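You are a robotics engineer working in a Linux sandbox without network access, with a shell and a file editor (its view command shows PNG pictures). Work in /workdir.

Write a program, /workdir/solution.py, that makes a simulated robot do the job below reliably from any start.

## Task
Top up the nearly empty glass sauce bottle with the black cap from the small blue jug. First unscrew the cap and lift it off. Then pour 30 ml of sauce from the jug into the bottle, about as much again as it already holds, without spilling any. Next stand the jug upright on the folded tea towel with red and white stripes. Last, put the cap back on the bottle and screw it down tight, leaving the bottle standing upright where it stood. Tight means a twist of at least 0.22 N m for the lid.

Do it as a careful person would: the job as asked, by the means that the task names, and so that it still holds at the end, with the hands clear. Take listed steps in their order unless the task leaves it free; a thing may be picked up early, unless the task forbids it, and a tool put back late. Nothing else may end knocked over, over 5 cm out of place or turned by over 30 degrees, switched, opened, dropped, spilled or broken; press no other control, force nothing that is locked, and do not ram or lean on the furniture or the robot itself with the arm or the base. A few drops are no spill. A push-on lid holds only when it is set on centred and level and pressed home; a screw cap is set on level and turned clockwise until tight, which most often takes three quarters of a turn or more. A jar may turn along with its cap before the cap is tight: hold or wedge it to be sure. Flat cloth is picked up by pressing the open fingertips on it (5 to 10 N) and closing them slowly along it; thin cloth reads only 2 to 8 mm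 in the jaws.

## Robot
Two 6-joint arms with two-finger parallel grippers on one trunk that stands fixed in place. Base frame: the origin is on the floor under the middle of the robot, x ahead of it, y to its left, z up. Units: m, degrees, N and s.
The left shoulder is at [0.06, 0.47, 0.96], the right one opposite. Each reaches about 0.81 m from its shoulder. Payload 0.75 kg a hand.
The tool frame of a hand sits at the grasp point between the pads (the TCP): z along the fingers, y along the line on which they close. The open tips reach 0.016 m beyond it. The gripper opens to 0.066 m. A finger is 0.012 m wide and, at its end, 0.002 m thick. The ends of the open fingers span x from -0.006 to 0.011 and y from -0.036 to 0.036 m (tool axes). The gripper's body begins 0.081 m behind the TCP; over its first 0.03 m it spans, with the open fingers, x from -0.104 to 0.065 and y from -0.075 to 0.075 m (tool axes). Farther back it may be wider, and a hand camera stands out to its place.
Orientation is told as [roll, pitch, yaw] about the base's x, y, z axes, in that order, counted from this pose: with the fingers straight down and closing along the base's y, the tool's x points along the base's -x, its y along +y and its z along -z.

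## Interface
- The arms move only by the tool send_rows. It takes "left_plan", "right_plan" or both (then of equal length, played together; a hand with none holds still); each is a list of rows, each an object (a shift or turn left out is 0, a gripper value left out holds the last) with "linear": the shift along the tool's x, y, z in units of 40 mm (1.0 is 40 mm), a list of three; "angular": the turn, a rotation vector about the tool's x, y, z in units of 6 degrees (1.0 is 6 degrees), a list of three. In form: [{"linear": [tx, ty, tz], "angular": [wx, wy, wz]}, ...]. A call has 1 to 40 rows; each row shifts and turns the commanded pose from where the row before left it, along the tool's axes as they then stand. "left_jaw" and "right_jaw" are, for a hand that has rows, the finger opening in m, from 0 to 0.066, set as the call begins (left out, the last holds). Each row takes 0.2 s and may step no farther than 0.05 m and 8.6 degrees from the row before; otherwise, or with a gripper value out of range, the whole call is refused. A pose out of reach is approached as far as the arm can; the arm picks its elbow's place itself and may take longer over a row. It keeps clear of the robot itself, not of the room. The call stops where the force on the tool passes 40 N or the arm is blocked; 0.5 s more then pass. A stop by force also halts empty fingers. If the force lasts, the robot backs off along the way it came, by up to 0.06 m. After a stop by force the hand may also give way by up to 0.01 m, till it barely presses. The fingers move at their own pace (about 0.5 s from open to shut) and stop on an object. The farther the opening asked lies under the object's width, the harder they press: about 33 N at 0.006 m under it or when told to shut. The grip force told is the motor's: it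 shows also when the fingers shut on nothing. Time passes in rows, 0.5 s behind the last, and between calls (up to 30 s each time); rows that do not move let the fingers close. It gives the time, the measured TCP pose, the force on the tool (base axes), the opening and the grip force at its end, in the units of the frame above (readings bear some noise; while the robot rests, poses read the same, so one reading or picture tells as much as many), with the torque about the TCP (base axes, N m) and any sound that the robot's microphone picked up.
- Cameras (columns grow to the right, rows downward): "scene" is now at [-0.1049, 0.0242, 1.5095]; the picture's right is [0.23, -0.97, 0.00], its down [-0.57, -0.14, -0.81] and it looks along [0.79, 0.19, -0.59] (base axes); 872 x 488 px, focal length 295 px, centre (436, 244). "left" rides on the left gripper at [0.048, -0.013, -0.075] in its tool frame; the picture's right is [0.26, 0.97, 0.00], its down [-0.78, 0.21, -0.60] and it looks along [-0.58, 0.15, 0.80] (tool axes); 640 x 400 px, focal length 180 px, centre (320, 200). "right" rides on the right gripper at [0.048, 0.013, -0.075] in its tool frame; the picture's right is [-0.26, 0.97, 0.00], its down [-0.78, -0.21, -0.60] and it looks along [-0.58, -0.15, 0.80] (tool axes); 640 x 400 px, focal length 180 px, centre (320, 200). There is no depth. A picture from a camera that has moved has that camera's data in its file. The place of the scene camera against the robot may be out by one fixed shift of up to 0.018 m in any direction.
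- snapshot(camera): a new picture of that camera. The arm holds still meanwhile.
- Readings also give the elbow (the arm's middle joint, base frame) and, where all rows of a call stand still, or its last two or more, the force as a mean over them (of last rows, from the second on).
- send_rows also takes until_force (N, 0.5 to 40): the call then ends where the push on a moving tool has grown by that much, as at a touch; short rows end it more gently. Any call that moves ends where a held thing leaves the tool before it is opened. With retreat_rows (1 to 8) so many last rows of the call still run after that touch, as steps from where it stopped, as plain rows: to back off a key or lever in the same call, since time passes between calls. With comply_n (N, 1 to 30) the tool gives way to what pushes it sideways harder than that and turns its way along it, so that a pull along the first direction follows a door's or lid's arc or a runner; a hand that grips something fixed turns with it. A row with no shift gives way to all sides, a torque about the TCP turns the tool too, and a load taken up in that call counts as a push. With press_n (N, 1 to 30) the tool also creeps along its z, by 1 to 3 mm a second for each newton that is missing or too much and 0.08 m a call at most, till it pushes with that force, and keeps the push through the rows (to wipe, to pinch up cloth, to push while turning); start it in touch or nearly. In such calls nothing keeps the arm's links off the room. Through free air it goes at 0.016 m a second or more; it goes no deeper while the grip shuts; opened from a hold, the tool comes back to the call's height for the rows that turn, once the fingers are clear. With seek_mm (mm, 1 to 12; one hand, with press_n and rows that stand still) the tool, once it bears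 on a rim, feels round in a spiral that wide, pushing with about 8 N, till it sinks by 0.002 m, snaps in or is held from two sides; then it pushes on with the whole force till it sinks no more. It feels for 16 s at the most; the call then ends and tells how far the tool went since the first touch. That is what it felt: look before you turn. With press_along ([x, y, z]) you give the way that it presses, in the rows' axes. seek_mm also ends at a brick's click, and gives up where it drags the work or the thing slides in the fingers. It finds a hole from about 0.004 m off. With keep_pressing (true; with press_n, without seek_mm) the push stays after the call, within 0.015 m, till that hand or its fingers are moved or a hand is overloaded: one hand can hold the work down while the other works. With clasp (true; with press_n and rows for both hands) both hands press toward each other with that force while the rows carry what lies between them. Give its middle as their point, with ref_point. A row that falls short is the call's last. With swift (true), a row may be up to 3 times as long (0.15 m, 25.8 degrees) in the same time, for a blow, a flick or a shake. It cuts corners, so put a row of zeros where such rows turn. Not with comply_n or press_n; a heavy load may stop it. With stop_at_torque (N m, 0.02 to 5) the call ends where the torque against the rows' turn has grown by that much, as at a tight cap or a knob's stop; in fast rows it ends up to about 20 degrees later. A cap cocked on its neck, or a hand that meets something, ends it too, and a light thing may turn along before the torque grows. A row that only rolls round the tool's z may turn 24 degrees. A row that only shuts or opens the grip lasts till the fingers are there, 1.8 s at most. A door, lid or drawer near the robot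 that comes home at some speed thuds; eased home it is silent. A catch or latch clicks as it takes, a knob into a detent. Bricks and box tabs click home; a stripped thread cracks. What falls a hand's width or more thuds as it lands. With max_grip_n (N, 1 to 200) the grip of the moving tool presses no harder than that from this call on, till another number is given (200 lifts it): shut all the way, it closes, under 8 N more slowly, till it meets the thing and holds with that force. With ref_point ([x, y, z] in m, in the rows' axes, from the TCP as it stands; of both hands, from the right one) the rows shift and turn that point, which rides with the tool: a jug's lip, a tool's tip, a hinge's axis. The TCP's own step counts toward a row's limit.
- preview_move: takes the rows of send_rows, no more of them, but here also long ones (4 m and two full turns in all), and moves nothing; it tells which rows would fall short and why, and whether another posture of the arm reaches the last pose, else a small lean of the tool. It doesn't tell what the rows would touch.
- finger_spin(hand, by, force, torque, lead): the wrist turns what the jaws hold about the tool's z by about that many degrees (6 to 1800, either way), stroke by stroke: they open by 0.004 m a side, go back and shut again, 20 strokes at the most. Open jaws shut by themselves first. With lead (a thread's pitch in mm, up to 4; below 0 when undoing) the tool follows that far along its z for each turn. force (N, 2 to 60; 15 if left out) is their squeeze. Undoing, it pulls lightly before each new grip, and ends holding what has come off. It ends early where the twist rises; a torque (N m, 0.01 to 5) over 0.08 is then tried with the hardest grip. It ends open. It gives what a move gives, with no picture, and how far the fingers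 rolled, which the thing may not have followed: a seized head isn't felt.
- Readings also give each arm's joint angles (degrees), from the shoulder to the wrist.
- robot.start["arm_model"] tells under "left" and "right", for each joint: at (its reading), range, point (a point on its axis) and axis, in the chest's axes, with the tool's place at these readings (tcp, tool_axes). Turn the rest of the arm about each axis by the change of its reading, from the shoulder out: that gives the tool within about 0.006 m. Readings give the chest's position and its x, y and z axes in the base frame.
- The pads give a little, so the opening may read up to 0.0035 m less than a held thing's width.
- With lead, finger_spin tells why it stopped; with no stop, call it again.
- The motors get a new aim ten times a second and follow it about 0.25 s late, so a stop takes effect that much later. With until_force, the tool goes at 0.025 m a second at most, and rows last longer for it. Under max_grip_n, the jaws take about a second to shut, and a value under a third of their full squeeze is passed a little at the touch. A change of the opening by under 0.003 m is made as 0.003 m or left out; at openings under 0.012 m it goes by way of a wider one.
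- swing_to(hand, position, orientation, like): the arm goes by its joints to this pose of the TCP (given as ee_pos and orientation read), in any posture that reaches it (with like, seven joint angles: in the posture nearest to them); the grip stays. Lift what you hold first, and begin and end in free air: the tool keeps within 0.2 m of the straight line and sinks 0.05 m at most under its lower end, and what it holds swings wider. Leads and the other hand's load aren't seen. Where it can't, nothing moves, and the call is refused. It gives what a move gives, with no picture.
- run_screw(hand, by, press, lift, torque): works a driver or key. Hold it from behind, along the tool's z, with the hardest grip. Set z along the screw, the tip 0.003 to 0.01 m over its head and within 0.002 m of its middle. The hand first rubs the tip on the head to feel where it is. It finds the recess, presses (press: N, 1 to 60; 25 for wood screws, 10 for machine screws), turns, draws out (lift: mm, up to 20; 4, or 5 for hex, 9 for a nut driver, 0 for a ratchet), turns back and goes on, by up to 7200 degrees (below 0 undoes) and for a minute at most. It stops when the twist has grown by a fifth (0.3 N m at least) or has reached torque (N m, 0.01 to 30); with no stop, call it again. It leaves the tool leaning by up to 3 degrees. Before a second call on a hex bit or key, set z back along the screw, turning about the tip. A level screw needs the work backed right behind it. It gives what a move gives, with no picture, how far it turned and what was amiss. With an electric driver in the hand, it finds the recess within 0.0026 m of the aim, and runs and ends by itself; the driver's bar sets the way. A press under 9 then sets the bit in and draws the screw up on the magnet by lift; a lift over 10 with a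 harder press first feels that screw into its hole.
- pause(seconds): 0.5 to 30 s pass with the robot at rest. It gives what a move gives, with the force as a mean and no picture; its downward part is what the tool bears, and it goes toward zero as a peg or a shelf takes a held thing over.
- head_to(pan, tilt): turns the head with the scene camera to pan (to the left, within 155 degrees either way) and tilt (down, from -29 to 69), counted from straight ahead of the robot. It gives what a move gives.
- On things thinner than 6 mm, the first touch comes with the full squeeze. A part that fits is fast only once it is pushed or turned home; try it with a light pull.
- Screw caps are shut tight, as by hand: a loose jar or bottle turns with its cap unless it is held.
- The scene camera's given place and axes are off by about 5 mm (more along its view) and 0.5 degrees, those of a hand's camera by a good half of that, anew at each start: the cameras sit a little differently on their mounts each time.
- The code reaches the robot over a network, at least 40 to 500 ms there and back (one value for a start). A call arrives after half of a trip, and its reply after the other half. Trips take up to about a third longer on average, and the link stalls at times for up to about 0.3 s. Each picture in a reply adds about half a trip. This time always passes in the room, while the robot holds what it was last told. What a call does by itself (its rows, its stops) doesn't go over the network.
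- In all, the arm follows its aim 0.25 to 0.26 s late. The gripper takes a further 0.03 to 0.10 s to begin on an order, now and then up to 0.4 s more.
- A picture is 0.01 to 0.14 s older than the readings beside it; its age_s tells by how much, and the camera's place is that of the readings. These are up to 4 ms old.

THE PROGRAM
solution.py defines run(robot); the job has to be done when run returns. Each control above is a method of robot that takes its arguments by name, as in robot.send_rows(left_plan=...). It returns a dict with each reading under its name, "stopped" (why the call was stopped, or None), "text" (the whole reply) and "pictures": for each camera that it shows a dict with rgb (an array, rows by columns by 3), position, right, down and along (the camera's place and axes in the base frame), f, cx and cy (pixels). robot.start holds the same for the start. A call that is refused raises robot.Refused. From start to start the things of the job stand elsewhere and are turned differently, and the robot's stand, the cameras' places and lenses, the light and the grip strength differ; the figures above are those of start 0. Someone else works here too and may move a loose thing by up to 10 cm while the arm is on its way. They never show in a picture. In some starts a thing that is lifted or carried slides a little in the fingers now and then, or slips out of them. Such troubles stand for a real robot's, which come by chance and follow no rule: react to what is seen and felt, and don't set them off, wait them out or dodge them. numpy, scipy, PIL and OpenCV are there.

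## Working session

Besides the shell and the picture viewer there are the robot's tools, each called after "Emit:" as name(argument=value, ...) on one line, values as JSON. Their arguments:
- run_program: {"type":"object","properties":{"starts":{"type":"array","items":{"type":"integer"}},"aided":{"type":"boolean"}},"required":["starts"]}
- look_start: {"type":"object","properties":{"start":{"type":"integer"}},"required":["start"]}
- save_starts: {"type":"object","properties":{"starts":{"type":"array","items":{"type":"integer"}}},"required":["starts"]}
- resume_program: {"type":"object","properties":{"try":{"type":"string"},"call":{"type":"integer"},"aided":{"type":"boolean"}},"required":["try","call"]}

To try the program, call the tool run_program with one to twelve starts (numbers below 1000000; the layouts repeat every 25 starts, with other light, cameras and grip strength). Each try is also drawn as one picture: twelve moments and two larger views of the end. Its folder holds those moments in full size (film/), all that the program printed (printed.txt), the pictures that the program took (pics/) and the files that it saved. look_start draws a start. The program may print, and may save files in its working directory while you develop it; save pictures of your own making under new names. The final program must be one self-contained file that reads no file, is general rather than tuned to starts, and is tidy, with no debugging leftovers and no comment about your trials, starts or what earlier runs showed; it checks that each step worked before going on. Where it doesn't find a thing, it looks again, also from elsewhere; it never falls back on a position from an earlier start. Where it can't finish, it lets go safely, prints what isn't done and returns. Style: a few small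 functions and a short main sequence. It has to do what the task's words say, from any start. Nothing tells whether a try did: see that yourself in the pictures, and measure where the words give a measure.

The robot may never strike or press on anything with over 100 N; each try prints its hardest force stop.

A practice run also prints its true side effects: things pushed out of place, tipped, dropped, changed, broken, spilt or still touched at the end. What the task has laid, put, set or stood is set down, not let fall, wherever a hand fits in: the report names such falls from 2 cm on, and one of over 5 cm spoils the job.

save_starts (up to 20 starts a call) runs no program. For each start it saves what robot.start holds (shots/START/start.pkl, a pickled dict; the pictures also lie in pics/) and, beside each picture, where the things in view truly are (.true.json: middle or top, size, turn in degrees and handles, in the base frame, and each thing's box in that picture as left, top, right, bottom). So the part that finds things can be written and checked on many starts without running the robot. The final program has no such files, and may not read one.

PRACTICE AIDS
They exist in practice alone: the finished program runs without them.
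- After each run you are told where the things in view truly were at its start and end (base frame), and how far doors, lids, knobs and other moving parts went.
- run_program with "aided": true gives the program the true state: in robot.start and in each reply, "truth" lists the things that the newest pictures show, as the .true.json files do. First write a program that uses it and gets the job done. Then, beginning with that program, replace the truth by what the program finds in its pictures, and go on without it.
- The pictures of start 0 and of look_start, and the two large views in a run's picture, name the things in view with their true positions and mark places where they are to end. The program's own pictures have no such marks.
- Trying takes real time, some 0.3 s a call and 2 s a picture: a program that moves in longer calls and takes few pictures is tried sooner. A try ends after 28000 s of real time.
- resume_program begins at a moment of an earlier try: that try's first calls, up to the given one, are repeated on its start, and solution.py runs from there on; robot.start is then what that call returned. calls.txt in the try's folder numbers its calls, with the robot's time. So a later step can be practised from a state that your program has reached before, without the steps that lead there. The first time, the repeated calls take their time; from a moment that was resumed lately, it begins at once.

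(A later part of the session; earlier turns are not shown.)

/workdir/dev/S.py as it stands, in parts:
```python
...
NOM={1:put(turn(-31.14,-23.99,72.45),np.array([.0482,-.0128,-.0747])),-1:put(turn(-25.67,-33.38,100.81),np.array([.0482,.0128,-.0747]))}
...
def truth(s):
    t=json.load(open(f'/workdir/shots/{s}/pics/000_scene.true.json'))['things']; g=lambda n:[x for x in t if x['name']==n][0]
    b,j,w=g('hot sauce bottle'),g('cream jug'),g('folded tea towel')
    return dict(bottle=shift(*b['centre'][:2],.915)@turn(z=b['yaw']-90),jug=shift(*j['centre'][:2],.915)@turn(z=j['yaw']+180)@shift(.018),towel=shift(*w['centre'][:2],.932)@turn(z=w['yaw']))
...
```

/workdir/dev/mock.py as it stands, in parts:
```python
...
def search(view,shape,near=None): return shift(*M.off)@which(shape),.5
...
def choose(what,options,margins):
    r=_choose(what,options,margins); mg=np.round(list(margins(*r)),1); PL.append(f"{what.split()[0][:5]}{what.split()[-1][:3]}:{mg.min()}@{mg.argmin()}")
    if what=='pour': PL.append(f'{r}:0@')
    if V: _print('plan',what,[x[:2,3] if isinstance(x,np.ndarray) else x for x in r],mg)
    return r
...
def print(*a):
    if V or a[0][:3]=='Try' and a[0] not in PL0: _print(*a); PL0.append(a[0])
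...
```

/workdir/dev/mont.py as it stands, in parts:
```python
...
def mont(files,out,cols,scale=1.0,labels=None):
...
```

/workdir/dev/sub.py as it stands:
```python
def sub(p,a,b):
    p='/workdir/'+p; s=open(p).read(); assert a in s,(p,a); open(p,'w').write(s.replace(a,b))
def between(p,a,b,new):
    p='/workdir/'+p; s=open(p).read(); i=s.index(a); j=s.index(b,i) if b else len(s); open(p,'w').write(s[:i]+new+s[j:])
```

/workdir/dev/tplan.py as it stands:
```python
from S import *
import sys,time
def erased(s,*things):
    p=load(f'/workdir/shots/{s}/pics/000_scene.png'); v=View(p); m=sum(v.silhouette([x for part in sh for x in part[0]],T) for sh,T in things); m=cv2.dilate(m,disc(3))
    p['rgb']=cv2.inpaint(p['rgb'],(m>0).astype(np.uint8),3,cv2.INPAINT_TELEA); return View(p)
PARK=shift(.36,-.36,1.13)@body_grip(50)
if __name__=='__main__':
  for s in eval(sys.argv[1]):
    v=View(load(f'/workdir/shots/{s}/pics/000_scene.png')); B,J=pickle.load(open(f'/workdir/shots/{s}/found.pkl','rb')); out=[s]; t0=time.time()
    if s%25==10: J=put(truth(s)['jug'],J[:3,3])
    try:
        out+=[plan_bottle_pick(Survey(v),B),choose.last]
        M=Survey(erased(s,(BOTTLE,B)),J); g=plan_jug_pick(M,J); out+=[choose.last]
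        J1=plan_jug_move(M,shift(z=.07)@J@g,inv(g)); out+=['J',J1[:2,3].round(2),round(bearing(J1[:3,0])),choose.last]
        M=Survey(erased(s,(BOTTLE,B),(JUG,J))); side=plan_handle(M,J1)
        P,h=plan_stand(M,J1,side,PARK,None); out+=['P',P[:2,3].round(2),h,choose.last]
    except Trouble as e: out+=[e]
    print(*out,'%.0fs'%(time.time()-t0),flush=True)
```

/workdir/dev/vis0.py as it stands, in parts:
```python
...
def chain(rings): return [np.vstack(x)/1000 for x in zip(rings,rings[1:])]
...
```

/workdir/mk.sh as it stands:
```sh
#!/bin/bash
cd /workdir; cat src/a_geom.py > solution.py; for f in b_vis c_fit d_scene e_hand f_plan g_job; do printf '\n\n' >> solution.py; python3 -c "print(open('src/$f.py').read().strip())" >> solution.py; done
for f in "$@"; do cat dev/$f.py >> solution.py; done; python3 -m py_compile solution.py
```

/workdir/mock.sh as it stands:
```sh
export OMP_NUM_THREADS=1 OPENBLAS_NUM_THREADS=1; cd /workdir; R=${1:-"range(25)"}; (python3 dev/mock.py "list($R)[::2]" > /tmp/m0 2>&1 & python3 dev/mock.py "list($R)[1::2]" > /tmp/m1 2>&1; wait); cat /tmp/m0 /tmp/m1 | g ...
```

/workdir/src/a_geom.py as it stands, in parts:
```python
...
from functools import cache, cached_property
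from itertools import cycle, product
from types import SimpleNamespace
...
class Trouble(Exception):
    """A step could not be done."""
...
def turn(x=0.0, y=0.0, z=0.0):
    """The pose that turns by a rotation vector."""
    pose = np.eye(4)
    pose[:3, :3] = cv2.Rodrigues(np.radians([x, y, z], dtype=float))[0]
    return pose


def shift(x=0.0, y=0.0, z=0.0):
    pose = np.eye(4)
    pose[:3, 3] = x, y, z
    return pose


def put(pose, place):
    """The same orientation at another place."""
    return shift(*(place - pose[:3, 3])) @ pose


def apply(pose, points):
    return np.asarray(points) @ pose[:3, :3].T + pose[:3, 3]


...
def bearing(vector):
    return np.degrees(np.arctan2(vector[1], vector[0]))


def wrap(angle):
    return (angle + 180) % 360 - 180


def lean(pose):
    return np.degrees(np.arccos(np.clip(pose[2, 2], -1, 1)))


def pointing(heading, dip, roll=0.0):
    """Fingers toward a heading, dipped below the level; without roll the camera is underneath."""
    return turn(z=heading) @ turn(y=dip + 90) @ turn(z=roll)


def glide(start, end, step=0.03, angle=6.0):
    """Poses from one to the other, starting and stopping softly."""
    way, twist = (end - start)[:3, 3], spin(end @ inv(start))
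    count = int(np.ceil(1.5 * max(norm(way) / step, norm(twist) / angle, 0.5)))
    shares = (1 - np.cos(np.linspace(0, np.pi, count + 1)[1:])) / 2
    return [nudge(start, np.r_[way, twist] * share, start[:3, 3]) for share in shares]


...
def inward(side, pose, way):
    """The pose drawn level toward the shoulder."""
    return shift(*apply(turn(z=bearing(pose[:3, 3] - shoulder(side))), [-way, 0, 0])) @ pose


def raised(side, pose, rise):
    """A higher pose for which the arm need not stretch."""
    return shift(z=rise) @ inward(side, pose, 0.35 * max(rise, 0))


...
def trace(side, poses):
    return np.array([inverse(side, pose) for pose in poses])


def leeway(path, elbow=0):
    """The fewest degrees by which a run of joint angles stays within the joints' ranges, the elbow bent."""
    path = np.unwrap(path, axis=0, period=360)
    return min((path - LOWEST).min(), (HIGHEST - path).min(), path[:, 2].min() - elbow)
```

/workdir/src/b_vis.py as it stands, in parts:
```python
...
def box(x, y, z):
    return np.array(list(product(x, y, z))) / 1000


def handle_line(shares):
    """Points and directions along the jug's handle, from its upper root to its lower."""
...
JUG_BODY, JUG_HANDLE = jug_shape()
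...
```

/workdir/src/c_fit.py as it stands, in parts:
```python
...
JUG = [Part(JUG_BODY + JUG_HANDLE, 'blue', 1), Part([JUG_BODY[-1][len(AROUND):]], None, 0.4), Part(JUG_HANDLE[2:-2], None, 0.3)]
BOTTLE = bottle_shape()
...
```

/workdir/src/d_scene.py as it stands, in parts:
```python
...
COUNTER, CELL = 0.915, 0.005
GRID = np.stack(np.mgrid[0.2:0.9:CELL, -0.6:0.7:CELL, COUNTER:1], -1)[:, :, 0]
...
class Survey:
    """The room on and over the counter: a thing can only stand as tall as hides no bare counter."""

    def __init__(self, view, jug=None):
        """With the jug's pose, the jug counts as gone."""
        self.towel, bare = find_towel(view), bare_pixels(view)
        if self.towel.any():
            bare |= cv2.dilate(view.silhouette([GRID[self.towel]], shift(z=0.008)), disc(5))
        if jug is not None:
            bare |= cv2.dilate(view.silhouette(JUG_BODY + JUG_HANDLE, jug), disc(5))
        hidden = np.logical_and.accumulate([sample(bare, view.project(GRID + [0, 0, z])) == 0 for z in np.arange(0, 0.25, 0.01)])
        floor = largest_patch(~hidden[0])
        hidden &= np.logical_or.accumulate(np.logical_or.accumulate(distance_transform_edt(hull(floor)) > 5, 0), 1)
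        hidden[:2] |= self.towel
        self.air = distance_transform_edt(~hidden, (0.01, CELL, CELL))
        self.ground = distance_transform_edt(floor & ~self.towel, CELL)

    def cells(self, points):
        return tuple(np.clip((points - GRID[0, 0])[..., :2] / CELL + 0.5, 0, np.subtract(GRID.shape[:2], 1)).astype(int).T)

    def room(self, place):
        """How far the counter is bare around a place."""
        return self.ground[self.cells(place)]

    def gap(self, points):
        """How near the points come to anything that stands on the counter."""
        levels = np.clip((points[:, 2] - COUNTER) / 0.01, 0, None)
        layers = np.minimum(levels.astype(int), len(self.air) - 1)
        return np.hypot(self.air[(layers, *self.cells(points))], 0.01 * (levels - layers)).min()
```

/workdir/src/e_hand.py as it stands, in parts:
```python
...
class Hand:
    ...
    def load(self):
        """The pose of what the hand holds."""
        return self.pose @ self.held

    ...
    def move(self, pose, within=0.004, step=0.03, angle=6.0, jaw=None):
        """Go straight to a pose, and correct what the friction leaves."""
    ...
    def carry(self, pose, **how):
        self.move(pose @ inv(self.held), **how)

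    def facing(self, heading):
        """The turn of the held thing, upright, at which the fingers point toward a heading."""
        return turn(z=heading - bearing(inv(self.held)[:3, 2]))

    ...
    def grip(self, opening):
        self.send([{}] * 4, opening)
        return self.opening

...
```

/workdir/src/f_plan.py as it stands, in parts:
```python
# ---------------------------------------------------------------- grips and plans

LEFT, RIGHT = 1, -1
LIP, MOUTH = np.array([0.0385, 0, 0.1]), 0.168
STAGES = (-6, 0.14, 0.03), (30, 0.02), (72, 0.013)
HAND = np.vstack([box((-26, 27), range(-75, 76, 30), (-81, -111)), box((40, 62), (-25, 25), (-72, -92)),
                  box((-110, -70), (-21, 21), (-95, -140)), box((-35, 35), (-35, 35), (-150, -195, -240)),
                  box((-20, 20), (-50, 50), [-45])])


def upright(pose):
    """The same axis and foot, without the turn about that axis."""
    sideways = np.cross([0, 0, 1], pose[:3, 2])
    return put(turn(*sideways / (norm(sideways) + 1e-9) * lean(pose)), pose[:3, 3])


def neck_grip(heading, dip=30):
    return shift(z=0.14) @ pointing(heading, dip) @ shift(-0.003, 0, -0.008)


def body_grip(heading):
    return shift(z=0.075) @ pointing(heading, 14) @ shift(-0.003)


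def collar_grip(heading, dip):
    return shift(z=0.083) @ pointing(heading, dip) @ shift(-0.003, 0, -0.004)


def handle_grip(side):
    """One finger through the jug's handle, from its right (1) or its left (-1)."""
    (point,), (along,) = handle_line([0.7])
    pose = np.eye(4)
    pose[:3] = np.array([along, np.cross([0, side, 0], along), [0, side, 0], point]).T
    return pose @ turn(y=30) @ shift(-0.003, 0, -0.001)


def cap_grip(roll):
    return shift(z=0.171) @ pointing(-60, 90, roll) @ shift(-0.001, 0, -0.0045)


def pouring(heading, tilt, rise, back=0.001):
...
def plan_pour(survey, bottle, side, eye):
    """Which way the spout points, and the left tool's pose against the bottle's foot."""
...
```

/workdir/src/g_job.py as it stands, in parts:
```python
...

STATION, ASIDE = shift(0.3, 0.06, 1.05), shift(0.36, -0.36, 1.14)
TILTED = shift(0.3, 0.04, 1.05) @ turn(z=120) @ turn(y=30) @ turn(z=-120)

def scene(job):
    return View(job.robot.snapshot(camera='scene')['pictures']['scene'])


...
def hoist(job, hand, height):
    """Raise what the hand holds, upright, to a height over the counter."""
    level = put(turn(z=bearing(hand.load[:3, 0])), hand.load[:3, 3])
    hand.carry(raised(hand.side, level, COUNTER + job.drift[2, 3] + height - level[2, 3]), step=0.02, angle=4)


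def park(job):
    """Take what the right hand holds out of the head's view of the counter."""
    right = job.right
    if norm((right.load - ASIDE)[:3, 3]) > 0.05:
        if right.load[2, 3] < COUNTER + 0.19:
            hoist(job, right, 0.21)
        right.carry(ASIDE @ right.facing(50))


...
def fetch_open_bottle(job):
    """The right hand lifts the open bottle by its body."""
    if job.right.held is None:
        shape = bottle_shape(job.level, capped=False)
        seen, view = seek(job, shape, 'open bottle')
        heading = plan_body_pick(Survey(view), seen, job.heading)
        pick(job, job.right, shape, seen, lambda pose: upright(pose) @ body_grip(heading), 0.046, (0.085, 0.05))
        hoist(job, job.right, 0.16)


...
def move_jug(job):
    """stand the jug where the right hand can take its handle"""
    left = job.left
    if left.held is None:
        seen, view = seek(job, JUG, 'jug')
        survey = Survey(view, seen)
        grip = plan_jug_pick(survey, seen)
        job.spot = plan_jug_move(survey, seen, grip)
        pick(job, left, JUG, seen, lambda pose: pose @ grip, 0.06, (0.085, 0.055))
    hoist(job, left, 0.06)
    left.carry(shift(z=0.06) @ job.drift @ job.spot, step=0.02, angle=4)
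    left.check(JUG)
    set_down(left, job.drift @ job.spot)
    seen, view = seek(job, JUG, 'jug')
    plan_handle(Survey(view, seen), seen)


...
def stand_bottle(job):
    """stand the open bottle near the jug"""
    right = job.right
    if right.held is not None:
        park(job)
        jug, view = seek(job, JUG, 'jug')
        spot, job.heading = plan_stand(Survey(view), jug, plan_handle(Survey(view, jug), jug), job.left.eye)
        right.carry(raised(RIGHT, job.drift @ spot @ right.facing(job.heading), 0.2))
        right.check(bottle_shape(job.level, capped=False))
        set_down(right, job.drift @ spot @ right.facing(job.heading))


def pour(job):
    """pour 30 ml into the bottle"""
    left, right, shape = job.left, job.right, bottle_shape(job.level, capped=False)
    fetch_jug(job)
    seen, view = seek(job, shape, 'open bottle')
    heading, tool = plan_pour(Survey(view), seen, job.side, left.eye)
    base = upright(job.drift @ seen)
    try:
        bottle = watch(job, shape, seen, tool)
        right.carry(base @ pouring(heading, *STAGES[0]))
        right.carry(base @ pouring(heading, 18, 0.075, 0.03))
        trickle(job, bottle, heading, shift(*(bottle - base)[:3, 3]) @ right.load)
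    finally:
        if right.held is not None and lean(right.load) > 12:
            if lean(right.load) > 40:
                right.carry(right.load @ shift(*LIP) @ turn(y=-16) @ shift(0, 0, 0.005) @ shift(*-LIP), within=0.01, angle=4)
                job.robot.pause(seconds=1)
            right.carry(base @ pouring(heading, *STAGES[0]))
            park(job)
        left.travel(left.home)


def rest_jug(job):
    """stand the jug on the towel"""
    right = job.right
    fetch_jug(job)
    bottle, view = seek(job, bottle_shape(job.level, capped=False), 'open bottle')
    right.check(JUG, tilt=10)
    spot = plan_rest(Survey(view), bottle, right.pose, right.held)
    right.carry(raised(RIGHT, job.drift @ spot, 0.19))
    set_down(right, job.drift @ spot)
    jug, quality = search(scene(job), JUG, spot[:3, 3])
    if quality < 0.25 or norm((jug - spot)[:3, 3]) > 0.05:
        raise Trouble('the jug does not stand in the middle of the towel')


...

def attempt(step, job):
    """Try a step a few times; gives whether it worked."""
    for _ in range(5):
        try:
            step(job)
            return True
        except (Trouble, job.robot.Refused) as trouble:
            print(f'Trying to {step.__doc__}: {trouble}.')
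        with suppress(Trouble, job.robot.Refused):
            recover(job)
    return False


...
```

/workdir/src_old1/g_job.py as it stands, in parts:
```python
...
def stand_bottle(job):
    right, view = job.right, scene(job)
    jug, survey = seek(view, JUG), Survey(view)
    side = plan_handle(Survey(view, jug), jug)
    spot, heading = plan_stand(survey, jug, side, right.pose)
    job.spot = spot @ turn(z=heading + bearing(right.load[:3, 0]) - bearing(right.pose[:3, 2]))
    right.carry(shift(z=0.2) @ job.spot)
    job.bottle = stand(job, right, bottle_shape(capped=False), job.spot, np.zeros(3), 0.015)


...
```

```bash
cd /workdir; python3 - <<'EOF'
import sys; sys.path.insert(0,'/workdir/dev')
from sub import *
D='src/d_scene.py'
sub(D,'''    def __init__(self, view, jug=None):
        """With the jug's pose, the jug counts as gone."""''','''    def __init__(self, view, jug=None, posts=()):
        """With the jug's pose, the jug counts as gone; posts are known things as (place, radius, height)."""''')
sub(D,'''        hidden[:2] |= self.towel
''','''        hidden[:2] |= self.towel
        for place, radius, height in posts:
            covered = norm((GRID - place)[..., :2], axis=2) < radius
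            hidden[:round(height / 0.01) + 1] |= covered
            floor &= ~covered
''')
open('/workdir/src/f_plan.py','w').write('''# ---------------------------------------------------------------- grips and plans

LEFT, RIGHT = 1, -1
LIP, MOUTH = np.array([0.0385, 0, 0.1]), 0.168
STAGES = (-6, 0.14, 0.03), (30, 0.02), (72, 0.013)
STATION, ASIDE = shift(0.3, 0.06, 1.05), shift(0.36, -0.36, 1.14)
TILTED = shift(0.3, 0.04, 1.05) @ turn(z=120) @ turn(y=30) @ turn(z=-120)
HAND = np.vstack([box((-26, 27), range(-75, 76, 30), (-81, -111)), box((40, 62), (-25, 25), (-72, -92)),
                  box((-110, -70), (-21, 21), (-95, -140)), box((-35, 35), (-35, 35), (-150, -195, -240)),
                  box((-20, 20), (-50, 50), [-45])])


def upright(pose):
    """The same axis and foot, without the turn about that axis."""
    sideways = np.cross([0, 0, 1], pose[:3, 2])
    return put(turn(*sideways / (norm(sideways) + 1e-9) * lean(pose)), pose[:3, 3])


def neck_grip(heading, dip):
    return shift(z=0.14) @ pointing(heading, dip) @ shift(-0.003, 0, -0.008)


def body_grip(heading):
    return shift(z=0.075) @ pointing(heading, 14) @ shift(-0.003)


def cap_grip(roll):
    return shift(z=0.171) @ pointing(-60, 90, roll) @ shift(-0.001, 0, -0.0045)


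def collar_grip(heading, dip):
    return shift(z=0.083) @ pointing(heading, dip) @ shift(-0.003, 0, -0.004)


@cache
def handle_grip(side):
    """One finger through the jug's handle, from its right (1) or its left (-1)."""
    (point,), (along,) = handle_line([0.7])
    pose = np.eye(4)
    pose[:3] = np.array([along, np.cross([0, side, 0], along), [0, side, 0], point]).T
    return pose @ turn(y=30) @ shift(-0.003, 0, -0.001)


def pouring(heading, tilt, rise, back=0.001):
    """The jug's pose against the bottle's foot, its lip over the mouth."""
    return turn(z=heading) @ shift(-back, 0, MOUTH + rise) @ turn(y=tilt) @ shift(*-LIP)


def parked(grip):
    """The right tool's pose that keeps what it holds out of the head's view of the counter."""
    return ASIDE @ turn(z=50 - bearing(grip[:3, 2])) @ grip


def bottle_posts(bottle):
    return [(bottle[:3, 3], 0.025, 0.11), (bottle[:3, 3], 0.016, 0.17)]


def jug_posts(jug):
    height = jug[2, 3] - COUNTER + 0.1
    return [(jug[:3, 3], 0.039, height), (apply(jug, [-0.055, 0, 0]), 0.02, height - 0.01)]


def rate(options, margins):
    """The option that is roomiest all round, and its margin; one of 1 is ample, one of 0 too tight."""
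    best, least = None, 1.0
    for option in options:
        cost = 0
        for margin in margins(*option):
            cost += np.exp(-4 * margin)
            if cost >= least:
                break
        else:
            best, least = option, cost
    return best, -np.log(least) / 4


def choose(what, options, margins):
    best = rate(options, margins)[0]
    if best is None:
        raise Trouble('no room to ' + what)
    return best


def ease(side, *poses):
    """The margin of the joints on the way through these poses."""
    way = [pose for pair in zip(poses, poses[1:]) for pose in glide(*pair, 0.15, 30)]
    return (leeway(trace(side, [poses[0]] + way), 46) + 4) / 13


def swept(tool):
    """Points of the hand as it comes up to a pose."""
    return np.vstack([apply(tool @ shift(z=-back), HAND) for back in (0, 0.04, 0.08)])


def left_margins(survey, tool, rise):
    """The margins for the left hand to come up to a thing and to lift it."""
    yield survey.gap(swept(tool)) / 0.05 + 0.1
    yield ease(LEFT, tool @ shift(z=-0.09), tool, raised(LEFT, tool, rise))


def right_margins(survey, thing, grip):
    """The margins for the right hand to come up to a thing and to carry it aside."""
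    tool = thing @ grip
    yield survey.gap(swept(tool) + [0, 0, 0.015]) / 0.05
    yield ease(RIGHT, tool @ shift(z=-0.08), tool, raised(RIGHT, tool, 0.21), parked(grip))


def apart(points, place, radius, height):
    """How far the points stay from a round thing that stands at a place."""
    off = points - place
    return np.hypot(np.maximum(norm(off[:, :2], axis=1) - radius, 0), np.maximum(off[:, 2] - height, 0)).min()


def spots(survey, room):
    """Bare places on the counter, the roomiest first."""
    places = GRID[::4, ::4][survey.ground[::4, ::4] > room]
    return [shift(*place) for place in sorted(places, key=survey.room, reverse=True) if place[0] < 0.7 and place[1] < 0.3]


def plan_bottle_pick(survey, bottle):
    def margins(heading, dip):
        yield 1.5 - abs(dip - 30) / 20
        yield from left_margins(survey, upright(bottle) @ neck_grip(heading, dip), 0.13)

    return choose('take the bottle', product(range(-110, 41, 10), (30, 22, 38)), margins)


def plan_body_pick(survey, bottle):
    return choose('take the open bottle', product(range(0, 131, 10)),
                  lambda heading: right_margins(survey, upright(bottle), body_grip(heading)))[0]


def plan_jug_pick(survey, jug):
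    def margins(heading, dip):
        yield (abs(wrap(2 * heading + 180)) / 2 - 35) / 25
        yield (dip - 25) / 17
        yield from left_margins(survey, jug @ collar_grip(heading, dip), 0.07)

    return collar_grip(*choose('take the jug', product(range(0, 360, 10), (45, 38, 31)), margins))


def plan_handle(survey, jug):
    return choose("take the jug's handle", [(1,), (-1,)], lambda side: right_margins(survey, jug, handle_grip(side)))[0]


def lookout(eye, azimuth, flip, dip, askance):
    """The left tool's pose against the bottle's foot, from which its camera sees the bottle past the cap."""
    camera = pointing(azimuth + 180, dip, 180 * flip) @ turn(x=-askance)
    return put(camera, apply(turn(z=azimuth), [0.18, 0, 0.165 + dip / 1000])) @ inv(eye)


class PourPlanner:
    """Where the spout points and from where the left hand watches, for a bottle at a place."""

    def __init__(self, survey, eye):
        self.survey, self.eye = survey, eye

    @staticmethod
    def sight(heading, aside, flip, dip):
        return (heading + aside) % 360, flip, dip, 26 if (aside > 0) == flip else 38

    @cache
    def pourer(self, place, side, heading):
        ways = [shift(*place) @ pouring(heading, *stage) @ handle_grip(side) for stage in STAGES]
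        return min(ease(RIGHT, parked(handle_grip(side)), *ways), self.survey.gap(apply(ways[1], HAND)) / 0.05)

    @cache
    def watcher(self, place, sight):
        tool = shift(*place) @ lookout(self.eye, *sight)
        return min(ease(LEFT, tool @ shift(z=-0.04), tool), self.survey.gap(swept(tool)) / 0.05 + 0.1)

    @cache
    def between(self, side, sight):
        watcher = apply(lookout(self.eye, *sight), np.vstack([HAND, box((-15, 15), (-15, 15), [20])]))
        pourer = np.vstack([apply(handle_grip(side), HAND), *JUG_BODY[::2], JUG_BODY[-1]])
        return min(cdist(watcher, apply(pouring(0, *stage), pourer)).min() for stage in STAGES) / 0.04 - 0.3

    @cache
    def rate(self, place, side, label=None):
        def margins(heading, aside, flip, dip):
            yield self.pourer(place, side, heading)
            yield 2.5 * abs(np.sin(np.radians(aside))) - 1.2
            yield 1.4 - abs(dip - 20) / 35
            yield 2 if label is None else (abs(wrap(heading + aside - label)) - 55) / 50
            yield self.between(side, self.sight(0, aside, flip, dip))
            yield self.watcher(place, self.sight(heading, aside, flip, dip))

        headings = [heading for heading in range(-180, 180, 15) if self.pourer(place, side, heading) > 0]
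        asides = [sign * angle for angle in (90, 75, 105, 60, 120, 45, 135) for sign in (side, -side)]
        return rate(product(headings, asides, (0, 1), (25, 5, 38)), margins)

    def plan(self, bottle, side):
        """The spout's heading, and the left tool's pose against the bottle's foot."""
        best = self.rate(tuple(bottle[:3, 3]), side, bearing(bottle[:3, 0]))[0]
        if best is None:
            raise Trouble('no room to pour')
        return best[0], lookout(self.eye, *self.sight(*best))


def stand_margins(survey, planner, spot, heading, side):
    """The margins for standing the open bottle on a spot, pouring into it and taking it up again."""
    place, towel = spot[:3, 3], GRID[survey.towel].mean(0)
    yield (survey.room(place) - 0.028) / 0.035
    yield (norm(place - towel) - 0.09) / 0.06
    yield apart(swept(spot @ body_grip(heading)), towel, 0.05, 0.12) / 0.05
    yield from right_margins(survey, spot, body_grip(heading))
    yield planner.rate(tuple(place), side)[1]


def mutual_margins(jug, side, spot, heading):
    """The margins that keep the standing jug and bottle out of the way of the hand that comes for the other."""
    yield (norm((spot - jug)[:3, 3]) - 0.09) / 0.05
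    yield (apart(swept(jug @ handle_grip(side)), spot[:3, 3], 0.024, 0.17) - 0.01) / 0.05
    yield min(apart(swept(spot @ body_grip(heading)), *post) for post in jug_posts(jug)) / 0.05


def plan_stand(survey, jug, side, eye):
    """Where the right hand stands the open bottle, and from which heading."""
    planner = PourPlanner(survey, eye)
    return choose('stand the bottle', product(spots(survey, 0.035), range(20, 121, 10)),
                  lambda *stand: chain(mutual_margins(jug, side, *stand), stand_margins(survey, planner, *stand, side)))


def plan_jug_move(survey, start, grip):
    """Where the left hand stands the jug so that the right can take its handle."""
    def margins(spot, yaw):
        jug, side = spot @ turn(z=yaw), 1 if np.sin(np.radians(50 - yaw)) > 0 else -1
        yield (survey.room(spot[:3, 3]) - 0.03) / 0.04
        yield 0.6 + 3 * spot[1, 3]
        yield from right_margins(survey, jug, handle_grip(side))
        yield from left_margins(survey, jug @ grip, 0.07)
        yield ease(LEFT, raised(LEFT, start @ grip, 0.07), shift(z=0.07) @ jug @ grip)

    spot, yaw = choose('move the jug', product(spots(survey, 0.04), range(-180, 180, 15)), margins)
    return spot @ turn(z=yaw)


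def plan_rest(survey, grip):
    """The jug's pose on the towel."""
    towel = shift(*GRID[survey.towel].mean(0) + [0, 0, 0.017])
    yaw, = choose('stand the jug on the towel', product(range(-180, 180, 10)),
                  lambda yaw: right_margins(survey, towel @ turn(z=yaw), grip))
    return towel @ turn(z=yaw)
''')
sub('src/a_geom.py','import cycle, product','import chain, cycle, product')
G='src/g_job.py'
between(G,'STATION, ASIDE','def scene','')
sub(G,"heading, tool = plan_pour(Survey(view), seen, job.side, left.eye)","heading, tool = PourPlanner(Survey(view), left.eye).plan(seen, job.side)")
sub(G,"plan_rest(Survey(view), bottle, right.pose, right.held)","plan_rest(Survey(view, posts=bottle_posts(bottle)), inv(right.held))")
sub(G,"plan_body_pick(Survey(view), seen, job.heading)","plan_body_pick(Survey(view, posts=jug_posts(job.spot)), seen)")
sub(G,"        hoist(job, job.right, 0.16)","        park(job)")
sub(G,"    jug, quality = search(scene(job), JUG, spot[:3, 3])\n    if quality < 0.25 or norm((jug - spot)","    job.spot, quality = search(scene(job), JUG, spot[:3, 3])\n    if quality < 0.25 or norm((job.spot - spot)")
sub(G,"job.heading","heading")
sub(G,"right.carry(ASIDE @ right.facing(50))","right.move(parked(inv(right.held)))")
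sub('dev/mock.py',"    if what=='pour': PL.append(f'{r}:0@')\n","    if what in('move the jug','stand the bottle'): PL.append(f'{r[0][:2,3].round(2)}{r[1]}:0@')\n")
sub('dev/mock.py',"def attempt(","_plan=PourPlanner.plan\ndef plan(s,b,side): r=s.rate(tuple(b[:3,3]),side,bearing(b[:3,0])); PL.append(f'{side}{r[0]}{r[1]:.1f}:0@'); return _plan(s,b,side)\nPourPlanner.plan=plan\ndef attempt(")
EOF
./mock.sh | sed 's/:0@//g'
```

```text
== 0  20s off 0 yaw 0 [0.5 0.1]-30 [ 0.44 -0.24]90 1(0, 120, 0, 25)0.7
== 2  17s off 0 yaw 59 [0.34 0.04]-30 [ 0.34 -0.14]70 1(0, 90, 0, 25)1.0
== 4  20s off 0 yaw 70 [0.48 0.08]0 [ 0.34 -0.3 ]70 1(0, 75, 1, 5)0.5
    pour:l6=-4deg(travel/swing104)
== 6  18s off 0 yaw 0 [0.38 0.08]75 standbot:0.5@3 [ 0.34 -0.12]70 -1(165, -90, 1, 5)0.7
Trying to stand the open bottle near the jug: no room to stand the bottle.
== 8  9s off 485 yaw -135 [0.36 0.08]15
== 10  24s off 0 yaw 0 takebot:0.2@1 takejug:0.2@2 movejug:0.5@1 [ 0.36 -0.02]-30 [ 0.34 -0.2 ]20 1(15, 90, 1, 38)0.7
    lift_bottle:L-crusher=1(pick/take/move3) return_bottle:L-crusher=1(set_down/let_go/move173)
== 12  29s off 0 yaw 0 takejug:0.4@2 [0.48 0.02]-45 standbot:0.5@8 [ 0.48 -0.14]100 1(0, 105, 0, 25)0.8 takebot:0.4@0
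== 14  27s off 0 yaw 70 [0.38 0.04]15 standbot:0.3@8 [ 0.42 -0.3 ]70 1(0, 90, 1, 5)0.4
    pour:l6=-4deg(travel/swing106)
== 16  16s off 0 yaw -10 takebot:0.5@1 takejug:0.2@2 [0.36 0.12]-30 standbot:0.5@8 [ 0.54 -0.1 ]90 1(-15, 135, 0, 25)0.5 takebot:0.2@0
== 18  18s off 0 yaw 30 takejug:0.4@2 [0.38 0.04]15 [ 0.46 -0.06]30 1(0, 90, 1, 25)0.5
    move_jug:jug-stamp=18(carry/move25) pour:l6=-4deg(travel/swing106)
== 20  16s off 0 yaw -20 takejug:0.2@2 [0.42 0.1 ]-30 [ 0.4  -0.22]70 1(15, 120, 0, 25)0.7
== 22  16s off 0 yaw -30 [0.36 0.08]90 standbot:0.5@3 [ 0.34 -0.22]80 -1(-180, -75, 0, 25)0.8
    stand_bottle:bottle-towel=11(set_down65) screw_on:bottle-towel=11(pick/take/grip127)
== 24  22s off 0 yaw 0 takejug:0.3@2 [0.5 0. ]-60 standbot:0.5@3 [ 0.34 -0.3 ]80 1(0, 120, 0, 25)0.6
Trying to stand the open bottle near the jug: no room to stand the bottle.
== 1  12s off 555 yaw -135 takejug:0.5@2 [0.38 0.12]-30
Trying to pour 30 ml into the bottle: no room to pour.
== 3  13s off 252 yaw -25 [0.5  0.14]0 standbot:0.1@8 [ 0.56 -0.1 ]80 1None-0.0 1None-0.0 1None-0.0 1None-0.0 1None-0.0
    pour:R-towel=10(pick/take/move78)
Trying to stand the open bottle near the jug: no room to stand the bottle.
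== 5  14s off 610 yaw -135 takejug:0.3@2 [0.34 0.14]15
== 7  17s off 0 yaw 0 [0.36 0.14]15 standbot:0.5@2 [0.44 0.04]20 1(-15, 75, 1, 38)0.6
== 9  18s off 0 yaw 20 [0.42 0.08]75 standbot:0.2@0 [ 0.4  -0.02]20 takehan:0.5@0 -1(150, -90, 1, 25)0.6
    stand_bottle:bottle-jug=4(set_down61) stand_bottle:rfing-jug=1(set_down69) pour:jug-bottle=1(park/hoist/carry/move82) pour:rfing-bottle=0(park/hoist/carry/move82)
== 11  21s off 0 yaw 0 [0.4  0.18]15 [ 0.48 -0.18]90 1(15, 120, 0, 25)0.6
    pour:jug-towel=15(pick/take/grip79)
Trying to stand the open bottle near the jug: no room to stand the bottle.
== 13  16s off 550 yaw -121 [0.48 0.14]0
Trying to pour 30 ml into the bottle: no room to pour.
== 15  15s off 289 yaw -5 [0.4 0.1]-30 standbot:0.3@8 [ 0.56 -0.16]90 1None-0.0 1None-0.0 1None-0.0 1None-0.0 1None-0.0
    stand_bottle:bottle-towel=10(set_down65)
== 17  24s off 0 yaw 0 takejug:0.4@2 [0.4  0.02]-45 standbot:0.5@3 [ 0.34 -0.1 ]20 1(15, 90, 0, 25)0.8
    stand_bottle:bottle-towel=9(set_down65) screw_on:bottle-towel=9(pick/take/grip127)
== 19  20s off 0 yaw 0 [0.52 0.1 ]0 standbot:0.3@8 [ 0.54 -0.2 ]100 1(0, 120, 0, 5)0.5
== 21  22s off 0 yaw 10 takebot:0.5@1 [0.48 0.16]0 [ 0.48 -0.16]90 1(0, 105, 0, 25)1.0
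    pour:R-towel=9(pick/take/move78) pour:rfing-towel=15(pick/take/move78) pour:relbow=-6deg(park/hoist/carry/move81)
== 23  20s off 0 yaw 0 [0.36 0.06]-30 [ 0.54 -0.18]80 1(0, 120, 0, 25)0.6
```

```bash
cd /workdir; wc -l src/*; ./mk.sh && echo built; sed -n 1,110p src/g_job.py
```

```text
  130 src/a_geom.py
  123 src/b_vis.py
  182 src/c_fit.py
   97 src/d_scene.py
  140 src/e_hand.py
  243 src/f_plan.py
  404 src/g_job.py
 1319 total
built
# ---------------------------------------------------------------- finding, taking and setting down

def scene(job):
    return View(job.robot.snapshot(camera='scene')['pictures']['scene'])


def outlooks(job):
    """Pictures of the counter: from the head, from the head turned, then from an empty hand."""
    yield scene(job)
    for pan in (32, -12, 10):
        job.robot.head_to(pan=pan, tilt=40)
        yield scene(job)
    for hand in (job.left, job.right):
        if hand.held is None:
            hand.swing(shift(0.38, 0.16 * hand.side, 1.2) @ pointing(-30 * hand.side, 40))
            view = hand.look()
            hand.swing(hand.home)
            yield view


def seek(job, shape, name):
    """Where a thing stands, and the head's picture of the counter."""
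    for count, view in enumerate(outlooks(job)):
        pose, quality = search(view, shape)
        if quality > 0.27:
            return pose, view if count < 4 else scene(job)
    raise Trouble(f'the {name} is not to be seen on the counter')


def take(hand, shape, pose, grip, width, backs):
    """Home in on a thing that is in view and shut on it; grip gives the tool's pose for a pose of the thing."""
    expected, pose = pose, hand.find(shape, pose, 0.04, 7, 20)
    for back, loose, tilt in zip(backs, (0.025, 0.006), (5, 2)):
        hand.move(grip(pose) @ shift(z=-back), within=0.002)
        pose = hand.find(shape, pose, loose, tilt)
    if norm(middle_of(shape, pose) - middle_of(shape, expected)) > 0.055:
        raise Trouble(f'what the {hand.name} hand came for has moved')
    hand.move(grip(pose), within=0.0015, step=0.01)
    held = inv(hand.pose) @ pose
    if abs(hand.grip(0) - width) > 0.004:
        raise Trouble(f'the {hand.name} hand did not get a proper hold')
    hand.held = held
    return pose


def pick(job, hand, shape, seen, grip, width, backs, opening=OPEN):
    """Take a thing from the counter and raise it a little; gives where it stood by this hand's readings."""
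    straight = bearing(seen[:3, 3] - shoulder(hand.side))
    heading = straight + np.clip(wrap(bearing(grip(seen)[:3, 2]) - straight), -30, 30)
    hand.travel(shift(*grip(seen)[:2, 3], COUNTER + 0.09) @ pointing(heading, 40) @ shift(z=-0.17), opening)
    pose = take(hand, shape, job.drift @ seen, grip, width, backs)
    job.drift = shift(*(pose - seen)[:3, 3])
    grasped = hand.held
    hand.move(shift(z=0.03) @ hand.pose, step=0.008)
    hand.check(shape, 0.01, 10)
    slid = hand.held @ inv(grasped)
    if norm(slid[:3, 3]) > 0.01 or norm(spin(slid)[:2]) > 16:
        set_down(hand, pose)
        raise Trouble(f'what the {hand.name} hand lifted slid in its fingers')
    return pose


def set_down(hand, pose):
    """Lower what the hand holds till the hand no longer follows, and leave it there."""
    tool, lags = pose @ inv(hand.held), []
    hand.move(shift(z=0.04) @ tool)
    for height in np.arange(0.035, -0.06, -0.005):
        hand.follow(trace(hand.side, [shift(z=height) @ tool]), rest=False)
        lags.append(hand.pose[2, 3] - tool[2, 3] - height)
        if lags[-1] > min(lags) + 0.008:
            hand.follow([hand.joints])
            hand.let_go()
            return hand.travel(hand.home)
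    raise Trouble(f'the {hand.name} hand finds nothing to set its thing on')


def hoist(job, hand, height):
    """Raise what the hand holds, upright, to a height over the counter."""
    level = put(turn(z=bearing(hand.load[:3, 0])), hand.load[:3, 3])
    hand.carry(raised(hand.side, level, COUNTER + job.drift[2, 3] + height - level[2, 3]), step=0.02, angle=4)


def park(job):
    """Take what the right hand holds out of the head's view of the counter."""
    right = job.right
    if norm((right.load - ASIDE)[:3, 3]) > 0.05:
        if right.load[2, 3] < COUNTER + 0.19:
            hoist(job, right, 0.21)
        right.move(parked(inv(right.held)))


def over_place(job):
    """The bottle's pose in the left hand, clear of everything near the place where it stood."""
    place = job.stood[:3, 3]
    return raised(LEFT, shift(*place) @ job.left.facing(bearing(place - shoulder(LEFT))), 0.135)


def fetch_bottle(job):
    """The left hand lifts the shut bottle by its neck; gives where it stood and how it was taken."""
    shape = bottle_shape(job.level)
    seen, view = seek(job, shape, 'bottle')
    heading, dip = plan_bottle_pick(Survey(view), seen)
    return seen, pick(job, job.left, shape, seen, lambda pose: upright(pose) @ neck_grip(heading, dip), 0.024, [0.05]), heading, dip


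def fetch_jug(job):
    """The right hand lifts the jug by its handle."""
    if job.right.held is None:
        seen, view = seek(job, JUG, 'jug')
        job.side = plan_handle(Survey(view, seen), seen)
```

```bash
cd /workdir; cat > dev/gmap.py <<'EOF'
from tplan import *
from PIL import ImageDraw
ims=[]; L=eval(sys.argv[1])
for s in L:
    B,J=pickle.load(open(f'/workdir/shots/{s}/found.pkl','rb')); M=Survey(erased(s,(BOTTLE,B)),J); P=PourPlanner(M,NOM[1])
    g=np.clip(M.ground/.07,0,1)*200+40*(M.ground>0); im=np.dstack([g,g,g]); im[M.towel]=(255,120,120); im[(M.air[3]==0)]=(200,160,0)
    im=Image.fromarray(im.astype(np.uint8)[:110,30:190][::-1,::-1]).resize((480,330),0); d=ImageDraw.Draw(im); f=lambda p:((.35-p[1])*600,(.75-p[0])*600)
    for sp in spots(M,.035):
        p=sp[:3,3]; x,y=f(p); m=max(P.rate(tuple(p),1)[1],P.rate(tuple(p),-1)[1])
        if m>0: d.text((x-3,y-5),str(min(9,int(m*10))),fill=(0,0,255))
    for T,c in((B,'red'),(J,'cyan')): x,y=f(T[:3,3]); d.ellipse([x-15,y-15,x+15,y+15],outline=c)
    for y in np.arange(-.4,.31,.1): d.text((f((0,y))[0]-8,318),f'{y:.1f}',fill='lime')
    for x in np.arange(.3,.71,.1): d.text((0,f((x,0))[1]-5),f'{x:.1f}',fill='lime')
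    ims.append(im)
mont(ims,'/tmp/a.png',3,labels=[str(s) for s in L])
EOF
cd dev; OMP_NUM_THREADS=1 OPENBLAS_NUM_THREADS=1 python3 gmap.py "[1,3,5,8,13,15,9,7,14]"
```

```text
(no output)
```

View /tmp/a.png

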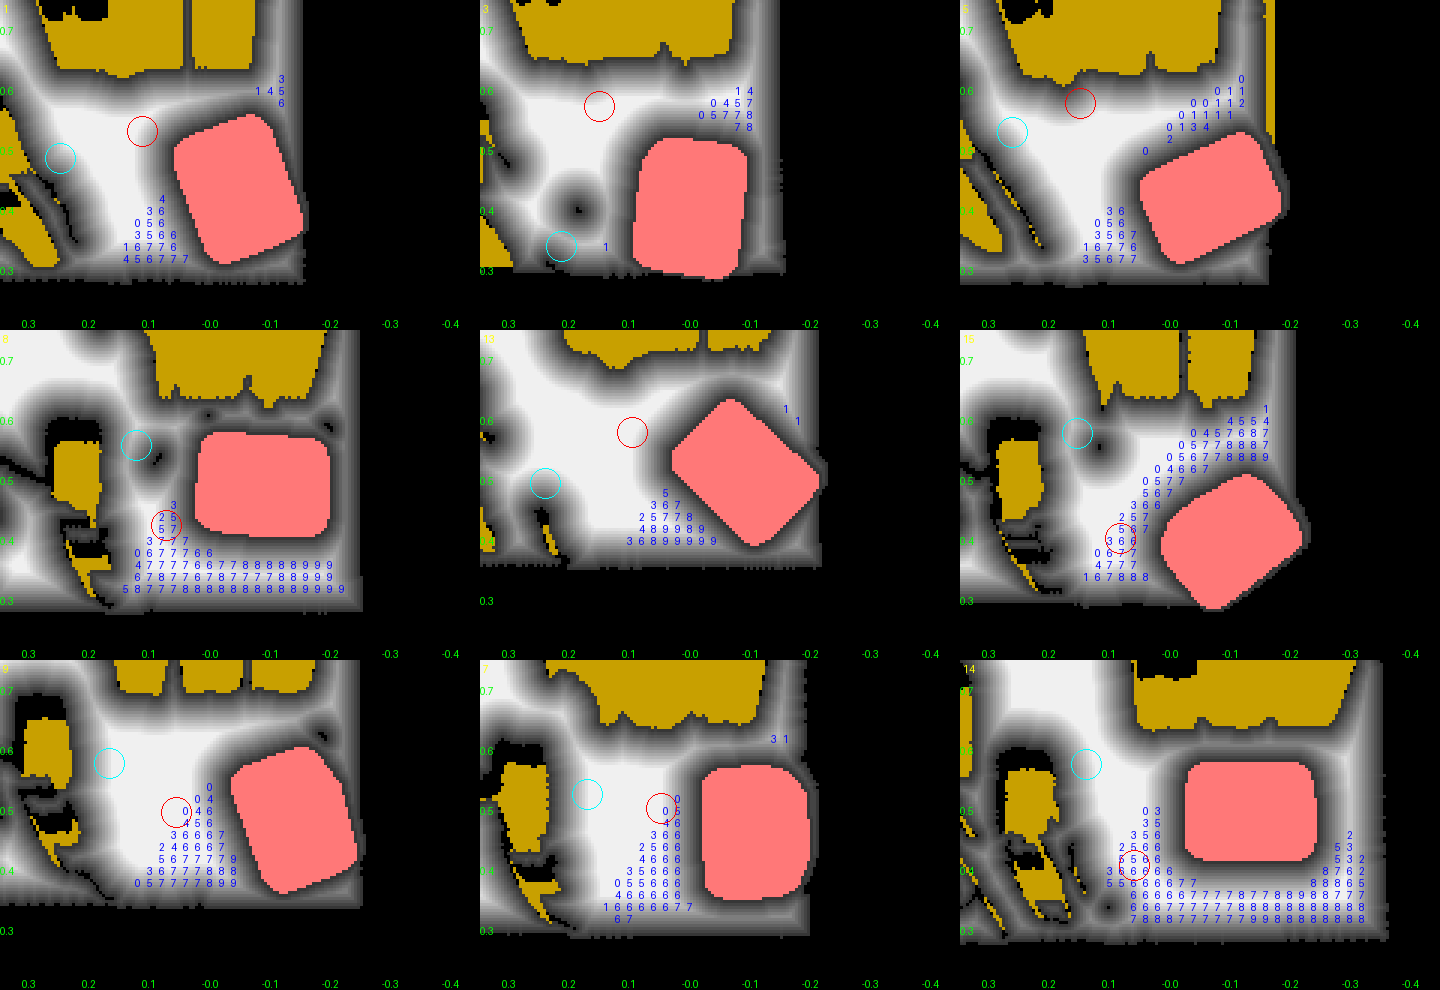

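```bash
cd /workdir; python3 - <<'EOF'
import sys; sys.path.insert(0,'/workdir/dev')
from sub import *
F='src/f_plan.py'
sub('src/d_scene.py',"        self.ground = distance_transform_edt(floor & ~self.towel, CELL)\n","        self.ground, self.cloth = (distance_transform_edt(area, CELL) for area in (floor & ~self.towel, self.towel))\n")
sub(F,"STAGES = (-6, 0.14, 0.03), (30, 0.02), (72, 0.013)\n","STAGES = (18, 0.075, 0.03), (30, 0.02), (72, 0.013)\n")
sub(F,'''def parked(grip):''','''def ready(bottle, heading):
    """The jug's pose before and after the pour, clear above the bottle."""
    return inward(RIGHT, bottle @ pouring(heading, -6, 0.14, 0.03), 0.06)


def parked(grip):''')
between(F,'def rate(','def choose','''def costs(options, margins, prune):
    """The options that leave room, each with its cost; a margin of 1 is ample, one of 0 too tight."""
    limit = 1.0
    for option in options:
        cost = 0
        for margin in margins(*option):
            cost += np.exp(-4 * margin)
            if cost >= limit:
                break
        else:
            limit = cost if prune else limit
            yield option, -np.log(cost) / 4


def rank(options, margins):
    """The options that leave room, the roomiest first, each with its overall margin."""
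    return sorted(costs(options, margins, False), key=lambda entry: -entry[1])


def rate(options, margins):
    """The roomiest option and its overall margin."""
    return [(None, 0), *costs(options, margins, True)][-1]


''')
sub(F,'''    tool = thing @ grip
    yield survey.gap(swept(tool) + [0, 0, 0.015]) / 0.05
''','''    tool = thing @ grip
    yield ease(RIGHT, tool) + 1
    yield survey.gap(swept(tool) + [0, 0, 0.015]) / 0.05
''')
between(F,'def spots(','def plan_bottle_pick','''def spots(depth, least):
    """Places that lie so deep inside an area, the deepest first."""
    places, depths = GRID[::4, ::4].reshape(-1, 3), depth[::4, ::4].ravel()
    return [shift(*places[k]) for k in np.argsort(-depths) if depths[k] > least and places[k, 0] < 0.7 and places[k, 1] < 0.3]


''')
between(F,'def plan_jug_pick','def plan_handle','')
sub(F,"return min(ease(RIGHT, parked(handle_grip(side)), *ways), self.survey.gap(apply(ways[1], HAND)) / 0.05)",
"return min(ease(RIGHT, parked(handle_grip(side)), ready(shift(*place), heading) @ handle_grip(side), *ways),\n                   self.survey.gap(apply(ways[1], HAND)) / 0.05)")
sub(F,"            yield 2.5 * abs(np.sin(np.radians(aside))) - 1.2\n            yield 1.4 - abs(dip - 20) / 35","            yield 2.5 * abs(np.sin(np.radians(aside))) - 1.0\n            yield 1.6 - abs(dip - 20) / 35")
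between(F,'def stand_margins',None,'''def stand_options(survey, planner, side):
    """Spots and headings for standing the open bottle, pouring into it and taking it up again."""
    rests = [spot[:3, 3] for spot in spots(survey.cloth, 0.05)]

    def margins(spot, heading):
        yield (survey.room(spot[:3, 3]) - 0.028) / 0.035
        yield from right_margins(survey, spot, body_grip(heading))
        yield max((apart(swept(spot @ body_grip(heading)), rest, 0.045, 0.12) for rest in rests), default=0) / 0.05
        yield planner.rate(tuple(spot[:3, 3]), side)[1]

    return rank(product(spots(survey.ground, 0.035), range(20, 121, 10)), margins)


def rate_stand(options, jug, side):
    """The best of these options with the jug standing by, each out of the way of the hand that comes for the other."""
    tool = jug @ handle_grip(side)
    way = np.vstack([swept(tool), apply(raised(RIGHT, tool, 0.1), HAND)])

    def margins(stand, margin):
        spot, heading = stand
        yield margin
        yield (min(norm((spot - pose)[:2, 3]) for pose in (jug, tool, raised(RIGHT, jug, 0.12))) - 0.07) / 0.05
        yield (apart(way, spot[:3, 3], 0.024, 0.17) - 0.005) / 0.05
        yield min(apart(swept(spot @ body_grip(heading)), *post) for post in jug_posts(jug)) / 0.05

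    return rate(options, margins)


def plan_stand(survey, jug, side, eye):
    """Where the right hand stands the open bottle, and from which heading."""
    best = rate_stand(stand_options(survey, PourPlanner(survey, eye), side), jug, side)[0]
    if best is None:
        raise Trouble('no room to stand the bottle')
    return best[0]


def plan_jug_move(survey, start, eye):
    """How the left hand takes the jug, and where it stands it for the right hand, leaving room for the bottle."""
    def pick_margins(heading, dip):
        yield (abs(wrap(2 * heading + 180)) / 2 - 35) / 25
        yield (dip - 25) / 17
        yield from left_margins(survey, start @ collar_grip(heading, dip), 0.07)

    def rate_grip(jug):
        def margins(option, margin):
            grip = collar_grip(*option)
            yield margin
            yield from left_margins(survey, jug @ grip, 0.07)
            yield ease(LEFT, raised(LEFT, start @ grip, 0.07), shift(z=0.07) @ jug @ grip)
        return rate(grips, margins)

    def margins(spot, yaw, side):
        jug = spot @ turn(z=yaw)
        yield (survey.room(spot[:3, 3]) - 0.03) / 0.035
        yield from right_margins(survey, jug, handle_grip(side))
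        yield rate_stand(stands[side], jug, side)[1]
        yield rate_grip(jug)[1]

    grips, planner = rank(product(range(0, 360, 10), (45, 38, 31)), pick_margins), PourPlanner(survey, eye)
    stands = {side: stand_options(survey, planner, side) for side in (1, -1)}
    spot, yaw, _ = choose('move the jug', product(spots(survey.ground, 0.04), range(-180, 180, 15), (1, -1)), margins)
    return collar_grip(*rate_grip(spot @ turn(z=yaw))[0][0]), spot @ turn(z=yaw)


def plan_rest(survey, grip, way):
    """The jug's pose on the towel, out of the way of the hand that will come for the bottle."""
    def margins(spot, yaw):
        jug = spot @ turn(z=yaw) @ shift(z=0.017)
        yield (survey.cloth[survey.cells(spot[:3, 3])] - 0.028) / 0.04
        yield min(apart(way, *post) for post in jug_posts(jug)) / 0.05
        yield from right_margins(survey, jug, grip)

    spot, yaw = choose('stand the jug on the towel', product(spots(survey.cloth, 0.045), range(-180, 180, 15)), margins)
    return spot @ turn(z=yaw) @ shift(z=0.017)
''')
G='src/g_job.py'
sub(G,'''        survey = Survey(view, seen)
        grip = plan_jug_pick(survey, seen)
        job.spot = plan_jug_move(survey, seen, grip)
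''','''        grip, job.spot = plan_jug_move(Survey(view, seen), seen, left.eye)
''')
sub(G,"base @ pouring(heading, *STAGES[0])","ready(base, heading)")
sub(G,"pouring(heading, 18, 0.075, 0.03)","pouring(heading, *STAGES[0])")
sub(G,"inv(right.held))\n    right.carry(raised","inv(right.held), swept(upright(bottle) @ body_grip(job.heading)))\n    right.carry(raised")
sub(G,"spot, heading = plan_stand","spot, job.heading = plan_stand")
sub(G,"spot @ right.facing(heading)","spot @ right.facing(job.heading)")
EOF
cat > dev/tplan3.py <<'EOF'
from tplan import *
_choose=choose
def choose(what,options,margins):
    r=_choose(what,options,margins); out.append(np.round(list(margins(*r)),1)); out.append(r[-1]); return r
for s in eval(sys.argv[1]):
    B,J=pickle.load(open(f'/workdir/shots/{s}/found.pkl','rb')); out=[s]; t0=time.time(); t=truth(s); J=shift(*(B-t['bottle'])[:3,3])@t['jug']
    M=Survey(erased(s,(BOTTLE,B),(JUG,J)))
    try:
        g,J1=plan_jug_move(M,J,NOM[1]); side=out[-1]; P,h=plan_stand(M,J1,side,NOM[1]); out+=['J',J1[:2,3].round(2),round(bearing(J1[:3,0])),'B',P[:2,3].round(2),h]
    except Trouble as e: out+=[e]
    print(*out,'%.0fs'%(time.time()-t0),flush=True)
EOF
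cd dev; export OMP_NUM_THREADS=1 OPENBLAS_NUM_THREADS=1; (python3 tplan3.py "[1,5,13,9,7,0]" > /tmp/m0 2>&1 & python3 tplan3.py "[3,8,15,10,18,14]" > /tmp/m1 2>&1; wait); cat /tmp/m0 /tmp/m1
```

```text
1 J [0.56 0.08] 0 B [0.34 0.1 ] 20 39s
5 no room to stand the bottle 34s
13 no room to stand the bottle 34s
9 no room to stand the bottle 53s
7 no room to stand the bottle 55s
Traceback (most recent call last):
  File "/workdir/dev/tplan3.py", line 9, in <module>
    g,J1=plan_jug_move(M,J,NOM[1]); side=out[-1]; P,h=plan_stand(M,J1,side,NOM[1]); out+=['J',J1[:2,3].round(2),round(bearing(J1[:3,0])),'B',P[:2,3].round(2),h]
                                                      ~~~~~~~~~~^^^^^^^^^^^^^^^^^^
  File "f_plan", line 238, in plan_stand
  File "f_plan", line 218, in stand_options
  File "f_plan", line 84, in rank
  File "f_plan", line 73, in costs
  File "f_plan", line 216, in margins
  File "f_plan", line 196, in rate
  File "f_plan", line 172, in pourer
  File "f_plan", line 101, in ease
  File "a_geom", line 76, in glide
numpy.linalg.LinAlgError: Singular matrix
3 no room to stand the bottle 35s
8 no room to stand the bottle 48s
15 no room to stand the bottle 53s
10 no room to stand the bottle 173s
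18 no room to stand the bottle 122s
14 no room to stand the bottle 76s
```

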